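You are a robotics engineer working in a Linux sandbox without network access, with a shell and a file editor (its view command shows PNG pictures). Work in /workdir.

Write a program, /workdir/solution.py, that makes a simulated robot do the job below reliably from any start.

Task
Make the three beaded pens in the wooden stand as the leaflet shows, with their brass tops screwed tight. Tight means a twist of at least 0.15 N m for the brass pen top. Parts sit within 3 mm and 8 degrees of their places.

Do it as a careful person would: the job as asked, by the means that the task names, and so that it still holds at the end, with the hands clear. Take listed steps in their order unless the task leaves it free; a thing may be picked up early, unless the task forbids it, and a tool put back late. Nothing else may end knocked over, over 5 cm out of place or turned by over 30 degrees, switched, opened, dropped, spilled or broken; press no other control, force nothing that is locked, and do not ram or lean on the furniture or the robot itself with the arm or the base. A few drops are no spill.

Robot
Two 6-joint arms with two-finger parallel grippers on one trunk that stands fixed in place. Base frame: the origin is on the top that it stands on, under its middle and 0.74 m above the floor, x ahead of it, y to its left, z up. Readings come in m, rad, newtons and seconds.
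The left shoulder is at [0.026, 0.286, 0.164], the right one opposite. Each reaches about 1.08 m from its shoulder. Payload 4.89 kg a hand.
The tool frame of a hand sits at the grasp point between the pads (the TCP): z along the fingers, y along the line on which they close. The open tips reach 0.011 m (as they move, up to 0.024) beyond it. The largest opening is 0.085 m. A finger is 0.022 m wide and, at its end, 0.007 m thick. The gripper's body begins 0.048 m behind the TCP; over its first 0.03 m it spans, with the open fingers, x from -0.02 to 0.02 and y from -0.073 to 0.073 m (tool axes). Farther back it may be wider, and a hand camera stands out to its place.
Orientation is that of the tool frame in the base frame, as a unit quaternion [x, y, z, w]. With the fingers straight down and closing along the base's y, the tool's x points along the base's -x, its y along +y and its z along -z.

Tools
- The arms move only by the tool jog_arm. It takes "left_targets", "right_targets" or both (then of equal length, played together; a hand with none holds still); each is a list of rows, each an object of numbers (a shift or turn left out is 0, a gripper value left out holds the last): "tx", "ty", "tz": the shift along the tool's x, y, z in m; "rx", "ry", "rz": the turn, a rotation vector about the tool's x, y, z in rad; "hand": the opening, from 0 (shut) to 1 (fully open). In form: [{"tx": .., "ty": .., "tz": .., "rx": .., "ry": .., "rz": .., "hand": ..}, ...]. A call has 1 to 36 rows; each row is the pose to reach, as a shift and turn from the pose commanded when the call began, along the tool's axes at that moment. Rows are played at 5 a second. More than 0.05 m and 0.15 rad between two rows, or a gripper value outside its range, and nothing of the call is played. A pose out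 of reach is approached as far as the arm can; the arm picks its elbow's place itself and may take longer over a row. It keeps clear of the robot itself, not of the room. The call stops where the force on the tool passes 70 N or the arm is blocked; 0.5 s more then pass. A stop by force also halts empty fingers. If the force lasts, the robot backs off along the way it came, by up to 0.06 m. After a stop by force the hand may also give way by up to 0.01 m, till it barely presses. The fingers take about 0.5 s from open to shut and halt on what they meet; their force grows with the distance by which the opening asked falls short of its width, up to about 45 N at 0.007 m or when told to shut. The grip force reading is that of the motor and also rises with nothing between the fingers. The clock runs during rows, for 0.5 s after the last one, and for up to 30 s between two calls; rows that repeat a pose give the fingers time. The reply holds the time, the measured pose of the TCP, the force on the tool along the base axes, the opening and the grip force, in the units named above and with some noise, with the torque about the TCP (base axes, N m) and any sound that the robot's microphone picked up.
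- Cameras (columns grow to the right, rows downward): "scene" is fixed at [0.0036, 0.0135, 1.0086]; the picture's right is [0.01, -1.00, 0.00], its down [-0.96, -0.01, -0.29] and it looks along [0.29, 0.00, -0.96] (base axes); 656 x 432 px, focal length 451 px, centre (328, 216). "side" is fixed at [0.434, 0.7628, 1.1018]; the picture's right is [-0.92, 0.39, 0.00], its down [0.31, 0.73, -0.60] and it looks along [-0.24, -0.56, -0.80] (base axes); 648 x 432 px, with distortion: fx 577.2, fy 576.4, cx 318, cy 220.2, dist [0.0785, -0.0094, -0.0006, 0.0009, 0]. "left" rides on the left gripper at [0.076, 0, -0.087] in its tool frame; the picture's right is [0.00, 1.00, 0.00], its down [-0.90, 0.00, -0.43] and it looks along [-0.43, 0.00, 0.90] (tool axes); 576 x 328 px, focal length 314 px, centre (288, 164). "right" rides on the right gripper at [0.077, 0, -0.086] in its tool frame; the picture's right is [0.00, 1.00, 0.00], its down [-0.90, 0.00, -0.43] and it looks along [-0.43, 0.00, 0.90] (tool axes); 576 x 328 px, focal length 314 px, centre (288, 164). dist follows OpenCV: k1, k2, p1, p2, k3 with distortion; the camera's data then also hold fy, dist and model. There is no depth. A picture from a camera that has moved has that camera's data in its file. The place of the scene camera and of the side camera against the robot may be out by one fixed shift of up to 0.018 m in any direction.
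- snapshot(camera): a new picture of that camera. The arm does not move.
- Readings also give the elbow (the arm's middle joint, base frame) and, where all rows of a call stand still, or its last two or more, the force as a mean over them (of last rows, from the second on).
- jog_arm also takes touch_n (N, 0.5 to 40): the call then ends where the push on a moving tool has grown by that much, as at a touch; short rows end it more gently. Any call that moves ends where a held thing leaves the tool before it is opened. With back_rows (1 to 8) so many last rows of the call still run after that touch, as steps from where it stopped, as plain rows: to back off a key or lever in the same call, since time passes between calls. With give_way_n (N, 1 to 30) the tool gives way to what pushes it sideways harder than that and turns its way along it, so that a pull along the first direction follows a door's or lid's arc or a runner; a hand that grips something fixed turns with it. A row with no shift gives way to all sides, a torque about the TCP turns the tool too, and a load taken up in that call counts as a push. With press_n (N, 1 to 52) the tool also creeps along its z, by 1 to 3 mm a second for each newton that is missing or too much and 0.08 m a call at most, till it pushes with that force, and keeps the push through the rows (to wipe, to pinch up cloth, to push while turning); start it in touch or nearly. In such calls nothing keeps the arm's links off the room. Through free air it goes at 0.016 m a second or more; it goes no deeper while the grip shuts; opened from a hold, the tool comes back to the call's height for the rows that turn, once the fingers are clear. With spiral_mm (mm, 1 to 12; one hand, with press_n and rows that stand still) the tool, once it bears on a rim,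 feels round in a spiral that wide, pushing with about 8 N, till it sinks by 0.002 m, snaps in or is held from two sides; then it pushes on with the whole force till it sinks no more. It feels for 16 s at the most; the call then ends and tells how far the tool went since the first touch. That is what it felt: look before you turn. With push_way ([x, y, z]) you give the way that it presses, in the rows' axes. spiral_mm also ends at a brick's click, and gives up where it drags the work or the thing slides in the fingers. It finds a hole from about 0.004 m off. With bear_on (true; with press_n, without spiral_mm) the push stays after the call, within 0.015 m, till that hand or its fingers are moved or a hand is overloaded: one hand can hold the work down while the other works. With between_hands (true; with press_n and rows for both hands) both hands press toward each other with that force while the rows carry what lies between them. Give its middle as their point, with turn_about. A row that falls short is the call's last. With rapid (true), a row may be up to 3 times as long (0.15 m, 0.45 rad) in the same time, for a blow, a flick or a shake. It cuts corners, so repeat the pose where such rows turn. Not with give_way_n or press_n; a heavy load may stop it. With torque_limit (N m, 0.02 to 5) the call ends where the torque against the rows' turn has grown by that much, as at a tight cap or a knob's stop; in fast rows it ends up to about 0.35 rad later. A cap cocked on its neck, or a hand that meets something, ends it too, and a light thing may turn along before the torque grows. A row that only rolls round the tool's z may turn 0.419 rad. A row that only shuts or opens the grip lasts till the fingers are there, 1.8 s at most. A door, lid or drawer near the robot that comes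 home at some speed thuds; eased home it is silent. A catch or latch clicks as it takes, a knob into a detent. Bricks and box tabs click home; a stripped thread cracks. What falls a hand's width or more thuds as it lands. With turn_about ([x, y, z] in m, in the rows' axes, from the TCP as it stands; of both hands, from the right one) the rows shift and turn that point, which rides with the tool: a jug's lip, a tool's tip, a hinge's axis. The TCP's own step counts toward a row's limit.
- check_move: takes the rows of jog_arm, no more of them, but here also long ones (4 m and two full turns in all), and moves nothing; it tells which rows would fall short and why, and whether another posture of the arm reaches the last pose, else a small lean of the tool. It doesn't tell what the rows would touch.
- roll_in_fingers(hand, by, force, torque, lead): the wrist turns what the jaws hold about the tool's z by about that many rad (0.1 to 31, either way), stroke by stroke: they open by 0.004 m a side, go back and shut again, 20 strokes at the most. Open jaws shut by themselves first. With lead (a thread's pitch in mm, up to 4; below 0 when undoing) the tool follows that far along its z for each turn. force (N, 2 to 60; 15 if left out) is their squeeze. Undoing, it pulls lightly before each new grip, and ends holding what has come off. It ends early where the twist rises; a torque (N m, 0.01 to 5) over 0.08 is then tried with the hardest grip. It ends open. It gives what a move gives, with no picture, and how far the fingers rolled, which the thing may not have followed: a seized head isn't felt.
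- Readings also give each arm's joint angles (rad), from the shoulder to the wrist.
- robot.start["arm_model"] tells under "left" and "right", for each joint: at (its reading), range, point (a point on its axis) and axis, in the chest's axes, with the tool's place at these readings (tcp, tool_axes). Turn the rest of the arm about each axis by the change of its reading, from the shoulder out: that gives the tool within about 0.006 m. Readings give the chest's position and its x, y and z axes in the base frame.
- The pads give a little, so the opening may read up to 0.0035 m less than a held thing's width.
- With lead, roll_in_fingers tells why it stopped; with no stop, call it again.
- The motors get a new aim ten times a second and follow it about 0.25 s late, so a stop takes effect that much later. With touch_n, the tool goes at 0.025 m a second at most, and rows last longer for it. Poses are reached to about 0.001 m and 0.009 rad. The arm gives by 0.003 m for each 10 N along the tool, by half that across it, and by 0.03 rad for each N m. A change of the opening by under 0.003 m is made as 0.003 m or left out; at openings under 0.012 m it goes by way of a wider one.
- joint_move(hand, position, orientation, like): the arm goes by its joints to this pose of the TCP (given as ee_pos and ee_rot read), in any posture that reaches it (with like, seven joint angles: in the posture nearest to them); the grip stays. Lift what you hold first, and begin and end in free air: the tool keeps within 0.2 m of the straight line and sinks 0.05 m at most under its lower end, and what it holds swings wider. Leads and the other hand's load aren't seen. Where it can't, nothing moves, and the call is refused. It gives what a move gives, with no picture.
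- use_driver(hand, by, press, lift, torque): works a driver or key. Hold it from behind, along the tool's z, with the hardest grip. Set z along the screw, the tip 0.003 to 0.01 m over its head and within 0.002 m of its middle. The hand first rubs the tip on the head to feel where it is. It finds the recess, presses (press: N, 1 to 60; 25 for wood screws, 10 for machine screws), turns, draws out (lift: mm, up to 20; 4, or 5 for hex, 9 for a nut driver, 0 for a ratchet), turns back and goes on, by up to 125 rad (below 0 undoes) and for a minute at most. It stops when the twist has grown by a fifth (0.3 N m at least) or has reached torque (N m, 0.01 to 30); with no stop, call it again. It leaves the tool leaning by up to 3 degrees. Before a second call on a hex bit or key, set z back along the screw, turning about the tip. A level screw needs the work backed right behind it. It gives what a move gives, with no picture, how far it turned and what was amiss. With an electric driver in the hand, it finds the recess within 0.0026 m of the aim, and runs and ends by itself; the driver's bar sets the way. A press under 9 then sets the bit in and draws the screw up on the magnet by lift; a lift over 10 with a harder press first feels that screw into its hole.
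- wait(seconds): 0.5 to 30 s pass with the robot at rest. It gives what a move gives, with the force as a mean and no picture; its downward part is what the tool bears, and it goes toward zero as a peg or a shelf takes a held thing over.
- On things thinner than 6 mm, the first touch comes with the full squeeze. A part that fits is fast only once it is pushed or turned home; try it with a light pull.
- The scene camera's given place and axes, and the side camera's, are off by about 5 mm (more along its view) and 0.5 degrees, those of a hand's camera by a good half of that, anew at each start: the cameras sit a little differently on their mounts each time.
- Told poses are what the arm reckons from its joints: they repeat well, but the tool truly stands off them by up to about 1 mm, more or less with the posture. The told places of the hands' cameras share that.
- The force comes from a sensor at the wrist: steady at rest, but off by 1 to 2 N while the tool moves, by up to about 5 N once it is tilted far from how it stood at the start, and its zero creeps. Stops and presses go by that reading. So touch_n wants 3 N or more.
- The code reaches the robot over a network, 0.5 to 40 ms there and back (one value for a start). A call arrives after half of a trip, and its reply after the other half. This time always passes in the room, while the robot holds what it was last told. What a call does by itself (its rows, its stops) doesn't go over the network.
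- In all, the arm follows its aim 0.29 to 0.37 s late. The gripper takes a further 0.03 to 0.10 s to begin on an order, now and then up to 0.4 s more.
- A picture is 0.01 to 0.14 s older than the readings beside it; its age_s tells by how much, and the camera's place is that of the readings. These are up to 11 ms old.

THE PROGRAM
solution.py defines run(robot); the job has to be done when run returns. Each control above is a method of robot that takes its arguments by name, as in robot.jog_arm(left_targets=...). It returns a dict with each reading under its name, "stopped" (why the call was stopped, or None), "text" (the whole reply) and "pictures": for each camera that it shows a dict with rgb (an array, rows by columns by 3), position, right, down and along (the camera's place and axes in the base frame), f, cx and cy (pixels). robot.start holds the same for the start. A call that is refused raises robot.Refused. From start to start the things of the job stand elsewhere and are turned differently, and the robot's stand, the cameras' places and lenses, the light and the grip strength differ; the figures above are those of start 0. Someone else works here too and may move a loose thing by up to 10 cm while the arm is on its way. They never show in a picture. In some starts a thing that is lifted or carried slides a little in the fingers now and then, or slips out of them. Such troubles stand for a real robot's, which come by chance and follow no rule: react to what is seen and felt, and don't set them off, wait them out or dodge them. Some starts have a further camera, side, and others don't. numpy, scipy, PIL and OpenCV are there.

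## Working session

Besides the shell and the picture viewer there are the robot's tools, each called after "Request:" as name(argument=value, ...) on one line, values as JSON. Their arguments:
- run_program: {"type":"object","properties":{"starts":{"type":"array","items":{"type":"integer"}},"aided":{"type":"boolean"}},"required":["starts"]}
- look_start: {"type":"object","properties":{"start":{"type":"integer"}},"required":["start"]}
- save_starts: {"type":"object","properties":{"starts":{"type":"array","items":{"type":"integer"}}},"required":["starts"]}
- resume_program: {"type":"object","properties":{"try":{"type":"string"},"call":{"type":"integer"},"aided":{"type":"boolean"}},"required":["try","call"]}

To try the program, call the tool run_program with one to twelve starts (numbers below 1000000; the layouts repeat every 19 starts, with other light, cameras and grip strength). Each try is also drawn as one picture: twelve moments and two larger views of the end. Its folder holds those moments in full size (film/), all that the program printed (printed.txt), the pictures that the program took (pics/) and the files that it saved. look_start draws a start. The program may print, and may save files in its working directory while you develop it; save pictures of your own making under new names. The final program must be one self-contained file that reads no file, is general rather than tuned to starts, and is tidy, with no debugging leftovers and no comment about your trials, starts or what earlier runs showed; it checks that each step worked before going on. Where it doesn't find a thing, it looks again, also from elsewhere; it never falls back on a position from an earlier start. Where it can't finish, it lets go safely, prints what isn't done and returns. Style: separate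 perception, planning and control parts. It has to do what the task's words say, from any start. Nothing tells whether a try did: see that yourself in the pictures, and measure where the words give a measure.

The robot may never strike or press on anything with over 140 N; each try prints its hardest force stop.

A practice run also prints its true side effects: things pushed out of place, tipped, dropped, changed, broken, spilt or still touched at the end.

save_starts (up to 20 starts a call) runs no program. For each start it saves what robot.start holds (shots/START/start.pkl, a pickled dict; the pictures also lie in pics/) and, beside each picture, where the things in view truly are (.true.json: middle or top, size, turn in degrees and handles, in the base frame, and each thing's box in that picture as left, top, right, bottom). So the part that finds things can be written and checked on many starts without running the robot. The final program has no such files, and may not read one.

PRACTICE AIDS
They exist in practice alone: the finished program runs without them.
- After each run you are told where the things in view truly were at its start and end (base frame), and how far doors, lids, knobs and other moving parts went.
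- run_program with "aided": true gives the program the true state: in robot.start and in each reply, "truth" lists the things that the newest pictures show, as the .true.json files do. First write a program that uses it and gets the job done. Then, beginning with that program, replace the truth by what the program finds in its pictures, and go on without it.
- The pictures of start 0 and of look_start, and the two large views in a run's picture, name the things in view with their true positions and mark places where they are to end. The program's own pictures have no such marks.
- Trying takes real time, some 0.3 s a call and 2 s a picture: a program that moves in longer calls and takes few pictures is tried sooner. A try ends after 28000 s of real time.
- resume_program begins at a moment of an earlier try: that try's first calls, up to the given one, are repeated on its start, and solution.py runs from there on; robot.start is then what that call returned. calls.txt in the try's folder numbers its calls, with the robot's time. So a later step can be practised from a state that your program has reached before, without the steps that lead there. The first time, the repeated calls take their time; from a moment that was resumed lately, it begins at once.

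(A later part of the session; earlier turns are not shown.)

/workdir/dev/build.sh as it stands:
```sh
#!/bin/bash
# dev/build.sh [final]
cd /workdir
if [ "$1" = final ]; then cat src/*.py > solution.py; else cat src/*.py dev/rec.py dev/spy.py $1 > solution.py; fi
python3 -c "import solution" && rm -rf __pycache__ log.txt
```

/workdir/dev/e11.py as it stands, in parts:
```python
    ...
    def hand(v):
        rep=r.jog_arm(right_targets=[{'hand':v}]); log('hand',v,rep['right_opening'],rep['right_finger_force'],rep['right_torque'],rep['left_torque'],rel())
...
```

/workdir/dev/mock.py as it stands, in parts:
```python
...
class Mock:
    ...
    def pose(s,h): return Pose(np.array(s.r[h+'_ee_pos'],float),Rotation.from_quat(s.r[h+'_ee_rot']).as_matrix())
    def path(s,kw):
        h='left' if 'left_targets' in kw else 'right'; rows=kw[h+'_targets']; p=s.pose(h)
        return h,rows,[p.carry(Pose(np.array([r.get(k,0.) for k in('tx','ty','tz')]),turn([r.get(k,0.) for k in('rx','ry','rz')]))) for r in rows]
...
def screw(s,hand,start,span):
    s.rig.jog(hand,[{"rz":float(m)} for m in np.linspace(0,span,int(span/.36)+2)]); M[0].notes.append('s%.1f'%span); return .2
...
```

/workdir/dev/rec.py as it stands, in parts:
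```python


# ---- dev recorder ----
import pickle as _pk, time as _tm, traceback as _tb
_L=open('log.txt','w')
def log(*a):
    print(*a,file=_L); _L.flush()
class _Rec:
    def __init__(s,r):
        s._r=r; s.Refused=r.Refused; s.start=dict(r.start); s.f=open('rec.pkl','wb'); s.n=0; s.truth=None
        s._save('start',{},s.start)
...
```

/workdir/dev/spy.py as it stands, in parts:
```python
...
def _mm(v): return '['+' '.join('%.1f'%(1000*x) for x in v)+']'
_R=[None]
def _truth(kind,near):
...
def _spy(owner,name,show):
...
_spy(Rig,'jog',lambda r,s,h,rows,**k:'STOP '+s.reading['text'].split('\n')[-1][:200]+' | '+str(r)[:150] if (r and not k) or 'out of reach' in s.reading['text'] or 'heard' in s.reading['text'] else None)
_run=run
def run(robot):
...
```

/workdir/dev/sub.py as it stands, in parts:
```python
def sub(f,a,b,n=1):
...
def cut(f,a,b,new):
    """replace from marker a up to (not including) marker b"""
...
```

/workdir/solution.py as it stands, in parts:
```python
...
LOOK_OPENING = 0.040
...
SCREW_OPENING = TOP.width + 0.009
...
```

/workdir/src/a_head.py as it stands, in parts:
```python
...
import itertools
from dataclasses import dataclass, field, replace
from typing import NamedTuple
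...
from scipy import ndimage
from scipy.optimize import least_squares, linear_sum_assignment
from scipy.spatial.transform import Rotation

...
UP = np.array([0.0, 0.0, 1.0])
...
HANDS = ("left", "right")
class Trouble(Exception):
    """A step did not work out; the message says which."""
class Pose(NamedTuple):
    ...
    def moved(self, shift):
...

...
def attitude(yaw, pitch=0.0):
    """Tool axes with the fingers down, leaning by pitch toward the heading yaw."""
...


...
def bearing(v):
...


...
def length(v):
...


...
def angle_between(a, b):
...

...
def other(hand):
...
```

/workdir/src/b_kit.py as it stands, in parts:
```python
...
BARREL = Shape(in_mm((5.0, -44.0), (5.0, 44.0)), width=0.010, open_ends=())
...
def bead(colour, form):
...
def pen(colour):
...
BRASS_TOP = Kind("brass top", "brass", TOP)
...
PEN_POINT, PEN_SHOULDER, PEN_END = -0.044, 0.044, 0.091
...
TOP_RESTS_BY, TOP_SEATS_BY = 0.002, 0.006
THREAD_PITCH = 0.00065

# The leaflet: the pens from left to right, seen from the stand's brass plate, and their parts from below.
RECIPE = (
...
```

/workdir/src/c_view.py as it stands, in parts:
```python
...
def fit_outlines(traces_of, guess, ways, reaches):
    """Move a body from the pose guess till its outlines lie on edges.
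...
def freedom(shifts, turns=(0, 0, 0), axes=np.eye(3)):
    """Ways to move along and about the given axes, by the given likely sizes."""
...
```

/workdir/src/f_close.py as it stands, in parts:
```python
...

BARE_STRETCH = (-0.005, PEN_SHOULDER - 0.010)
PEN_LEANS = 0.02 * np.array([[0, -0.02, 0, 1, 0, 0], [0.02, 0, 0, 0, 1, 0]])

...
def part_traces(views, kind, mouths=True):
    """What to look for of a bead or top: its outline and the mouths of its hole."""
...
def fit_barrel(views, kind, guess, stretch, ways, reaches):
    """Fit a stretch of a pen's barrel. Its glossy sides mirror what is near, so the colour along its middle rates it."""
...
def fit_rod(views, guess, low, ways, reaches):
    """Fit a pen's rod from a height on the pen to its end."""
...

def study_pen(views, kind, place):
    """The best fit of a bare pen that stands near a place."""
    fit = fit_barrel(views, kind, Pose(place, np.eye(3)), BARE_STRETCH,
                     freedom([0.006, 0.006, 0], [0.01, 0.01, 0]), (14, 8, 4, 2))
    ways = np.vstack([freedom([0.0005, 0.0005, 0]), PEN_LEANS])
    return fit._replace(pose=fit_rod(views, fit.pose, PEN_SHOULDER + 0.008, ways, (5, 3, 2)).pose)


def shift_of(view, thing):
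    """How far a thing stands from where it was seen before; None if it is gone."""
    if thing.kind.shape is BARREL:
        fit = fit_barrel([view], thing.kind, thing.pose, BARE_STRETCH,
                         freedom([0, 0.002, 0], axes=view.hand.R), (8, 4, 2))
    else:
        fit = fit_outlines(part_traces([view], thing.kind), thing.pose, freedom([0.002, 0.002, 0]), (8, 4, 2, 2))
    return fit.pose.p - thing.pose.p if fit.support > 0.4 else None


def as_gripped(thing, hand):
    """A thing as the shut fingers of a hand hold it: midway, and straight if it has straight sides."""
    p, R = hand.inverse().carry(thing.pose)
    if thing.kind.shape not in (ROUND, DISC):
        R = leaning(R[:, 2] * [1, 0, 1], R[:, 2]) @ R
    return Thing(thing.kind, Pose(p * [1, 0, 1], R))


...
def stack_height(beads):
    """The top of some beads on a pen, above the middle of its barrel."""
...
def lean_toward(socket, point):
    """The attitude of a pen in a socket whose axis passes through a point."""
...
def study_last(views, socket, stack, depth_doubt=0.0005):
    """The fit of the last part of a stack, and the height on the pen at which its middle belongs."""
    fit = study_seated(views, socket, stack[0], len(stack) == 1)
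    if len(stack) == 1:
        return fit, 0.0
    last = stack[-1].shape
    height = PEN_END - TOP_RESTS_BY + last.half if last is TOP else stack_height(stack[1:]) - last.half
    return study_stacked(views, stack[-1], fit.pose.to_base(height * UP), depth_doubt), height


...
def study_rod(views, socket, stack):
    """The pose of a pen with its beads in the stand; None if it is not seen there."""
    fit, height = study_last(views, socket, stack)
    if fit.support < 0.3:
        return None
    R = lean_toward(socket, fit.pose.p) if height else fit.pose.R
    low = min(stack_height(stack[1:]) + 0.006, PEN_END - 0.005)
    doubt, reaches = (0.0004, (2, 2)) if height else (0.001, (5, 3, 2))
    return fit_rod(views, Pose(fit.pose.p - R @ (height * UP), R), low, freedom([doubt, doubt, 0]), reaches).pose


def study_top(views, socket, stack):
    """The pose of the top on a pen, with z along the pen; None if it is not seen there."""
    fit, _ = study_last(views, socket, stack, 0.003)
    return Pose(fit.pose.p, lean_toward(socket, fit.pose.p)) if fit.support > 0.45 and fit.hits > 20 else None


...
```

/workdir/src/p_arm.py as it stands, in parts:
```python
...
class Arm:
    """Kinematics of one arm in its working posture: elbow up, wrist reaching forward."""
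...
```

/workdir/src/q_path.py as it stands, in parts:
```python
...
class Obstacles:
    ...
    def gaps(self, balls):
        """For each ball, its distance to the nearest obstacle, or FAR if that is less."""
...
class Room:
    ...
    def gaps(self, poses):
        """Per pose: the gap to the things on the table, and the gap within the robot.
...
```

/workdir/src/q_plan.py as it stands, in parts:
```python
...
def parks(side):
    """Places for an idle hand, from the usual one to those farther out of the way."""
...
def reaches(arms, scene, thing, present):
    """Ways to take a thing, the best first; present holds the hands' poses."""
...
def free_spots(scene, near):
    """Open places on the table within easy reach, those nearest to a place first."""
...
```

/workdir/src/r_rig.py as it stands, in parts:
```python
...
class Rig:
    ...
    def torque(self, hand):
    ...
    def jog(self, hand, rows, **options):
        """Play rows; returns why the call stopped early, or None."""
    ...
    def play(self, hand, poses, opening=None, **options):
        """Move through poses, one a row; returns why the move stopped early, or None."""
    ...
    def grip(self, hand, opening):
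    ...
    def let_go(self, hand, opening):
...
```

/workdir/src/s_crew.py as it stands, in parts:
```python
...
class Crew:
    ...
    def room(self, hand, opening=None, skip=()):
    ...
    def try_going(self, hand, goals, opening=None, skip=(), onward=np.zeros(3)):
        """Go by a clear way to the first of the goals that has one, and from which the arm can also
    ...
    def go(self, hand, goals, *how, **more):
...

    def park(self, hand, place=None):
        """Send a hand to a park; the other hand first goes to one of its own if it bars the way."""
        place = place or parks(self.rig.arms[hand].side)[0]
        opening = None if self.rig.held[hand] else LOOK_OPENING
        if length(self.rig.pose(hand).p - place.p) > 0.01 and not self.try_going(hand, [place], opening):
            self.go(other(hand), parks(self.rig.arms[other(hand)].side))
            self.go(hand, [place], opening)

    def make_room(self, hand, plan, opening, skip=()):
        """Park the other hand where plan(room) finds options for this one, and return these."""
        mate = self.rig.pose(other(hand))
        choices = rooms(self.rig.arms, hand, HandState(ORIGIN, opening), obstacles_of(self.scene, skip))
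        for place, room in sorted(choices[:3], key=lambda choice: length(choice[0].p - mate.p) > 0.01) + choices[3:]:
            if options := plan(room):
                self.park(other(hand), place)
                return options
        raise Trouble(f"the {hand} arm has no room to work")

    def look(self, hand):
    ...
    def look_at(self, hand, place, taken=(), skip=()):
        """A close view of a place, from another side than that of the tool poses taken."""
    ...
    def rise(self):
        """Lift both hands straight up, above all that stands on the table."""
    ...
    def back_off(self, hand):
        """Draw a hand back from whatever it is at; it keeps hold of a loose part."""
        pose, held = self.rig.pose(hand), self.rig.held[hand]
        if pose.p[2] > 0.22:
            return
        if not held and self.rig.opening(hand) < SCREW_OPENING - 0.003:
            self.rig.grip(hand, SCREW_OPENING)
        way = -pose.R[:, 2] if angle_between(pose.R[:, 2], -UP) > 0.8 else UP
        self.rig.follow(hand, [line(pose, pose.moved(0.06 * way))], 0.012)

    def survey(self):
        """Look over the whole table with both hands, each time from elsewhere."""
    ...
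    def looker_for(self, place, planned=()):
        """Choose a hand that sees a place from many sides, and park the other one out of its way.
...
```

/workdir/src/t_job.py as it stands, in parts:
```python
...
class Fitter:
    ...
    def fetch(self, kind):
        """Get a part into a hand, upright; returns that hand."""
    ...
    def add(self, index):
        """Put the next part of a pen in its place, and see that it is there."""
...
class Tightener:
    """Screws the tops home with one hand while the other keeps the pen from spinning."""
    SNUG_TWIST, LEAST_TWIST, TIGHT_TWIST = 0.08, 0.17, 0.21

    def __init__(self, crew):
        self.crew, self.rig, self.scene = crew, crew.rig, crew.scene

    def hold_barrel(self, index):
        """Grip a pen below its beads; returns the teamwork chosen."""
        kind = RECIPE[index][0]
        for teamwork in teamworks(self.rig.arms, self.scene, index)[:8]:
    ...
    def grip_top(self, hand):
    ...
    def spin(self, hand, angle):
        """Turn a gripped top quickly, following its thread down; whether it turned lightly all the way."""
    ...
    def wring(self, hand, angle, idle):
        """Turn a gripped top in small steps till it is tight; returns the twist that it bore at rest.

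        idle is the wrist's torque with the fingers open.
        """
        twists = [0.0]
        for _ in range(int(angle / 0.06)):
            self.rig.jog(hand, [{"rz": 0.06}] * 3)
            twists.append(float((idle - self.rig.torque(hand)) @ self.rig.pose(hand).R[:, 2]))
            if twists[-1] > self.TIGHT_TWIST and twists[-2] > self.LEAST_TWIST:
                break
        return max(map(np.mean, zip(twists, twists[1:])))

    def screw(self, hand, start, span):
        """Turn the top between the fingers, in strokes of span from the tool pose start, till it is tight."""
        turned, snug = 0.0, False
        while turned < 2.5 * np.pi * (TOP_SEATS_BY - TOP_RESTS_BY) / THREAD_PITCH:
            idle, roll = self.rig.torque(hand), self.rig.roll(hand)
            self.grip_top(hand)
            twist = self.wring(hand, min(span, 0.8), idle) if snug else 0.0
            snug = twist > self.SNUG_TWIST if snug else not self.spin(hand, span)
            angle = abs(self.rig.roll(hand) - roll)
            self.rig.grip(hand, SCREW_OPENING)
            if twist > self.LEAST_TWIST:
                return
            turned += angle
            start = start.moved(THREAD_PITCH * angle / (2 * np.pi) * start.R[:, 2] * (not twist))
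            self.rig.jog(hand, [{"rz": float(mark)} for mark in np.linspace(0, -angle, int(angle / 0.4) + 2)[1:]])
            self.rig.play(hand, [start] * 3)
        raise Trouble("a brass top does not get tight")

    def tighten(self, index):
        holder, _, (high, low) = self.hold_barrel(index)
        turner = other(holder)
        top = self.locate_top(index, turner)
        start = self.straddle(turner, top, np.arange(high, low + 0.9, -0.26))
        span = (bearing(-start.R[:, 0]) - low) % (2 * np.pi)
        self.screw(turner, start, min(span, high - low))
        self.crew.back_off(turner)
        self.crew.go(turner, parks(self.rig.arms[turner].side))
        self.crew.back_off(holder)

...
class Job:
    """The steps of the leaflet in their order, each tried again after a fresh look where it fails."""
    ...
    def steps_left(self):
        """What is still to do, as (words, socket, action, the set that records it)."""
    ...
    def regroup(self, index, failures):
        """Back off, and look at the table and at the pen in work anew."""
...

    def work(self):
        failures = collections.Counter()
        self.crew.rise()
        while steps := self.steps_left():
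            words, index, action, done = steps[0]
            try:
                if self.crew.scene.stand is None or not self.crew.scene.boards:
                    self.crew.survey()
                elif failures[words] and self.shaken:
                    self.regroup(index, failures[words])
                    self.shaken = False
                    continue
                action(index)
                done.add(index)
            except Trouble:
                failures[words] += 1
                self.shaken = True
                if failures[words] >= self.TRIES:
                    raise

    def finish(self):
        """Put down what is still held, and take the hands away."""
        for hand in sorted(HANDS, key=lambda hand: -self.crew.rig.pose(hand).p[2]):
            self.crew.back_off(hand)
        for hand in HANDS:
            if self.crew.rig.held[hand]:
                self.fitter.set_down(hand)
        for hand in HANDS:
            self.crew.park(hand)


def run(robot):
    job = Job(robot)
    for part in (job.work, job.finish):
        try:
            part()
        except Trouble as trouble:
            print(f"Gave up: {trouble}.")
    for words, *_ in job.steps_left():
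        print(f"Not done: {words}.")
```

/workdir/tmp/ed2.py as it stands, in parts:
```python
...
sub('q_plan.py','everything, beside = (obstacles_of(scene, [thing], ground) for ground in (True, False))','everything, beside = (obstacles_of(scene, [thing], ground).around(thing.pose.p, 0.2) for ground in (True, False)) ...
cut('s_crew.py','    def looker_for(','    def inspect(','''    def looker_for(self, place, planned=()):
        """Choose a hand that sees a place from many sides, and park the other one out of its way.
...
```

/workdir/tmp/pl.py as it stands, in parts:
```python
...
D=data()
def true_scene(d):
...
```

```bash
cd /workdir && export OMP_NUM_THREADS=1 OPENBLAS_NUM_THREADS=1; python3 -u dev/mock.py -v 7 | awk '$1>128 && $1<152'; cat > tmp/t3.py <<'E'
import sys; sys.path.insert(0,'tmp'); sys.path.insert(0,'dev')
from pl import *
d=D[7]; d['k']=7; sc=true_scene(d); arms={h:Arm(h,d['start']) for h in HANDS}
th=[t for t in sc.loose if t.kind==bead('teal','faceted')][0]; print(th.pose.p*1000)
R=reaches(arms,sc,th,{h:parks(arms[h].side)[0] for h in HANDS})
for r in R[:60:5]: print(r.hand,r.park.p*1000,'%.1f'%r.grasp.cost,np.degrees(angle_between(r.grasp.pose.R[:,2],-UP)).round(), np.degrees(bearing(-r.grasp.pose.R[:,0])).round())
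E
python3 tmp/t3.py
```

```text
   129 left 9 [318. -71. 209.] yaw -105 27
   132 left 18 [420. 170. 580.] yaw -0 27
   133 left 1 [420. 170. 580.] yaw 0 40
   135 right 31 [239. 396.  59.] yaw 120 40
   138 right 12 [239. 396.  59.] yaw 180 40
   141 right 7 [239. 396.  66.] yaw 155 40
   143 right 2 [239. 396.  60.] yaw 155 30
   144 right 12 [239. 396.  26.] yaw 155 30
   145 right 1 [239. 396.  26.] yaw 155 20
   146 right 7 [239. 396.  66.] yaw 155 20
   148 left 12 [340. 420. 360.] yaw 0 40
   149 right 8 [239. 396. 126.] yaw 155 20
   150 right 9 [239. 396. 186.] yaw 155 20
   151 right 9 [239. 396. 246.] yaw 155 20
[239. 396.   7.]
right [420. 170. 580.] 0.4 0.0 155.0
right [420. 170. 580.] 0.5 0.0 -145.0
right [460. 340. 420.] 0.5 0.0 -145.0
right [420. 170. 580.] 1.9 0.0 125.0
left [ 340. -420.  360.] 2.5 17.0 -25.0
right [420. 170. 580.] 2.0 0.0 80.0
right [420. 170. 580.] 2.0 0.0 -130.0
right [460. 340. 420.] 1.9 0.0 -55.0
right [400.  30. 600.] 1.9 0.0 -55.0
right [460. 340. 420.] 2.0 0.0 65.0
right [400.  30. 600.] 2.0 0.0 -160.0
right [460. 340. 420.] 2.5 17.0 155.0
```

```bash
cd /workdir && cat > tmp/ed3.py <<'E'
import sys; sys.path.insert(0,'dev')
from sub import *
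cut('s_crew.py','    def park(self','    def make_room(','''    def park(self, hand, place=None):
        """Send a hand to a park. The other hand first leaves if it could be shut in or bars the way."""
        side, mate = self.rig.arms[hand].side, other(hand)
        place = place or parks(side)[0]
        opening = None if self.rig.held[hand] else LOOK_OPENING
        if length(self.rig.pose(hand).p - place.p) < 0.01:
            return
        if side * self.rig.pose(mate).p[1] > 0.12:
            self.try_going(mate, parks(-side))
        if not self.try_going(hand, [place], opening):
            self.go(mate, parks(-side))
            self.go(hand, [place], opening)

''')
sub('s_crew.py','''        if pose.p[2] > 0.22:
            return
''','''        if pose.p[2] > 0.22 or self.room(hand).gaps([pose])[0] > 0.02:
            return
''')
# perception of bare pens
cut('f_close.py','def study_pen(','def as_gripped(','''def study_pen(views, kind, place):
    """The best fit of a bare pen that stands near a place."""
    barrel = fit_barrel(views, kind, Pose(place, np.eye(3)), BARE_STRETCH,
                        freedom([0.006, 0.006, 0], [0.01, 0.01, 0]), (14, 8, 4, 2))
    ways = np.vstack([freedom([0.0005, 0.0005, 0]), PEN_LEANS])
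    rod = fit_rod(views, barrel.pose, BARE_ROD, ways, (5, 3, 2))
    return barrel._replace(pose=rod.pose, hits=barrel.hits * (1 + rod.support))


def shift_of(view, thing):
    """How far a thing stands from where it was seen before; None if it is gone."""
    if thing.kind.shape is BARREL:
        fit = fit_rod([view], thing.pose, BARE_ROD, freedom([0, 0.002, 0], axes=view.hand.R), (8, 4, 2))
    else:
        fit = fit_outlines(part_traces([view], thing.kind), thing.pose, freedom([0.002, 0.002, 0]), (8, 4, 2, 2))
    return fit.pose.p - thing.pose.p if fit.support > 0.4 else None


''')
sub('f_close.py','BARE_STRETCH = (-0.005, PEN_SHOULDER - 0.010)\n','BARE_STRETCH, BARE_ROD = (-0.005, PEN_SHOULDER - 0.018), PEN_SHOULDER + 0.008\n')
sub('f_close.py','''    if len(stack) == 1:
        return fit, 0.0
''','''    if len(stack) == 1:
        rod = fit_rod(views, fit.pose, BARE_ROD, freedom([0.001, 0.001, 0]), (5, 3, 2))
        return max(fit, rod, key=lambda either: either.support)._replace(pose=rod.pose), 0.0
''')
cut('f_close.py','    R = lean_toward(socket, fit.pose.p) if height','def study_top(','''    if not height:
        return fit.pose
    R, low = lean_toward(socket, fit.pose.p), min(stack_height(stack[1:]) + 0.006, PEN_END - 0.005)
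    return fit_rod(views, Pose(fit.pose.p - R @ (height * UP), R), low, freedom([0.0004, 0.0004, 0]), (2, 2)).pose


''')
cut('t_job.py','    def screw(self','    def tighten(','''    def screw(self, hand, start, span):
        """Turn the top between the fingers, in strokes of span from the tool pose start, till it is tight."""
        turned, snug, twists = 0.0, False, []
        while turned < 2.5 * np.pi * (TOP_SEATS_BY - TOP_RESTS_BY) / THREAD_PITCH:
            idle, roll = self.rig.torque(hand), self.rig.roll(hand)
            self.grip_top(hand)
            twist = self.wring(hand, min(span, 0.8), idle) if snug else 0.0
            snug = twist > self.SNUG_TWIST if snug else not self.spin(hand, span)
            angle = abs(self.rig.roll(hand) - roll)
            self.rig.grip(hand, SCREW_OPENING)
            twists.append(twist)
            if twist > self.SURE_TWIST or sum(twist > TIGHT_TWIST for twist in twists) >= 3:
                return
            turned += angle
            start = start.moved(THREAD_PITCH * angle / (2 * np.pi) * start.R[:, 2] * (not twist))
            self.rig.jog(hand, [{"rz": float(mark)} for mark in np.linspace(0, -angle, int(angle / 0.4) + 2)[1:]])
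            self.rig.play(hand, [start] * 3)
        raise Trouble("a brass top does not get tight")

''')
sub('t_job.py','SNUG_TWIST, LEAST_TWIST, TIGHT_TWIST = 0.08, 0.17, 0.21','SNUG_TWIST, SURE_TWIST, FULL_TWIST = 0.08, 0.18, 0.21')
sub('t_job.py','if twists[-1] > self.TIGHT_TWIST and twists[-2] > self.LEAST_TWIST:','if twists[-1] > self.FULL_TWIST and twists[-2] > self.SURE_TWIST:')
sub('b_kit.py','THREAD_PITCH = 0.00065\n','THREAD_PITCH = 0.00065\nTIGHT_TWIST = 0.15\n')
cut('t_job.py','    def work(self):','    def finish(','''    def work(self):
        failures, setback = collections.Counter(), False
        self.crew.rise()
        while steps := self.steps_left():
            words, index, action, done = steps[0]
            try:
                if not self.crew.scene.boards:
                    self.crew.survey()
                elif setback:
                    self.regroup(index, failures[words])
                else:
                    action(index)
                    done.add(index)
                setback = False
            except Trouble:
                failures[words] += 1
                setback = True
                if failures[words] >= self.TRIES:
                    raise

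''')
cut('t_job.py','    for words, *_ in job.steps_left():',None,'''    if steps := job.steps_left():
        print("Not done:", "; ".join(words for words, *_ in steps) + ".")
''')
sub('a_head.py','from dataclasses import dataclass, field, replace','from dataclasses import dataclass, field')
sub('a_head.py','from scipy.optimize import least_squares, linear_sum_assignment\n','')
sub('dev/spy.py',"_run=run","_spy(Room,'detours',lambda *a:'')\n_run=run")
E
python3 tmp/ed3.py; export OMP_NUM_THREADS=1 OPENBLAS_NUM_THREADS=1; (python3 dev/mock.py 7 4 2 0:1 1:1 2:1 3:1  > tmp/o1.txt 2>&1 &) ; python3 dev/mock.py 16 4:1 5:1 6:1 7:1 8:1 9:1 > tmp/o2.txt 2>&1; sleep 30; cat tmp/o1.txt tmp/o2.txt | cut -c1-420
```

```text
7 calls 538 pics 111 t 698 no 16 cpu 46 s4.7 s4.7 s5.8
4 calls 560 pics 114 t 794 no 0 cpu 45 D+ D+ D+ D+ s5.8 s5.8 s5.8
2 calls 573 pics 114 t 811 no 8 cpu 50 D+ s5.8 s5.0 s5.8
0:1 calls 530 pics 111 t 720 no 6 cpu 46 s5.8 s1.3 D++ s5.8
1:1 calls 531 pics 111 t 736 no 0 cpu 54 s5.8 s5.8 s5.8
2:1 calls 546 pics 111 t 760 no 8 cpu 52 D+ s5.8 s5.0 s5.8
3:1 calls 533 pics 111 t 729 no 8 cpu 49 s5.5 s5.5 D++ s5.8
16 calls 549 pics 111 t 809 no 2 cpu 51 D+ D D+ D+ D+ D+ s5.8 s5.8 robot7@523 s5.8 robot7@524
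4:1 calls 533 pics 111 t 742 no 0 cpu 44 D+ s5.8 s5.8 s5.8
5:1 calls 553 pics 114 t 776 no 2 cpu 49 D+ D+ s5.8 s5.8 s5.8
6:1 calls 528 pics 111 t 713 no 4 cpu 46 s5.5 s5.5 s5.8
7:1 calls 554 pics 111 t 754 no 16 cpu 58 D+ s4.7 s4.7 s5.8
8:1 calls 551 pics 111 t 752 no 16 cpu 52 s5.8 s4.7 s4.7
9:1 calls 574 pics 114 t 778 no 12 cpu 49 D+ D+ D+ D++ s5.8 s5.8 s4.7
```

```bash
cd /workdir
cat > dev/e12.py <<'E'

_full=run
def _drops(robot):
    job=Job(robot); crew,rig,sc=job.crew,job.crew.rig,job.crew.scene
    crew.rise(); crew.survey()
    for n,kind in enumerate([pen('gold'),pen('pink'),pen('navy'),bead('red','round'),bead('white','disc'),BRASS_TOP,bead('green','faceted')]):
        try:
            hand=job.fitter.fetch(kind)
            crew.park(other(hand))
            spot=free_spots(sc,np.array([.36,(.0,-.12,.12)[n%3],0]))[0]
            crew.go(hand,[Pose(spot+UP*(.2,.24,.16)[n%3],attitude(y)) for y in (0,1,-1,2)])
            crew.look(hand); rig.let_go(hand,.04); log('DROP',kind.name,_mm(spot),rig.reading['text'][-200:].split('\n')[-1])
            r=robot.wait(seconds=3); log(r['text'].split('\n')[-1])
            crew.look(hand); crew.survey()
            t=_truth(kind,spot); log('LIES',t)
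            if t and kind.shape is BARREL:
                c=np.array(t['centre']); hand=crew.looker_for(c); vs=[]
                for _ in range(3): vs.append(crew.look_at(hand,c+UP*.02,[v.hand for v in vs])); log('CLOSE',robot.n,kind.name)
        except Trouble as e: log('T',e)
def run(robot):
    if abs(robot.start['left_ee_pos'][0]-.537)+abs(robot.start['left_ee_pos'][1]-.162)>.001: return _full(robot)
    _R[0]=_Rec(robot)
    try: _drops(_R[0])
    except Exception: log(_tb.format_exc())
E
dev/build.sh dev/e12.py
```

```text
(no output)
```

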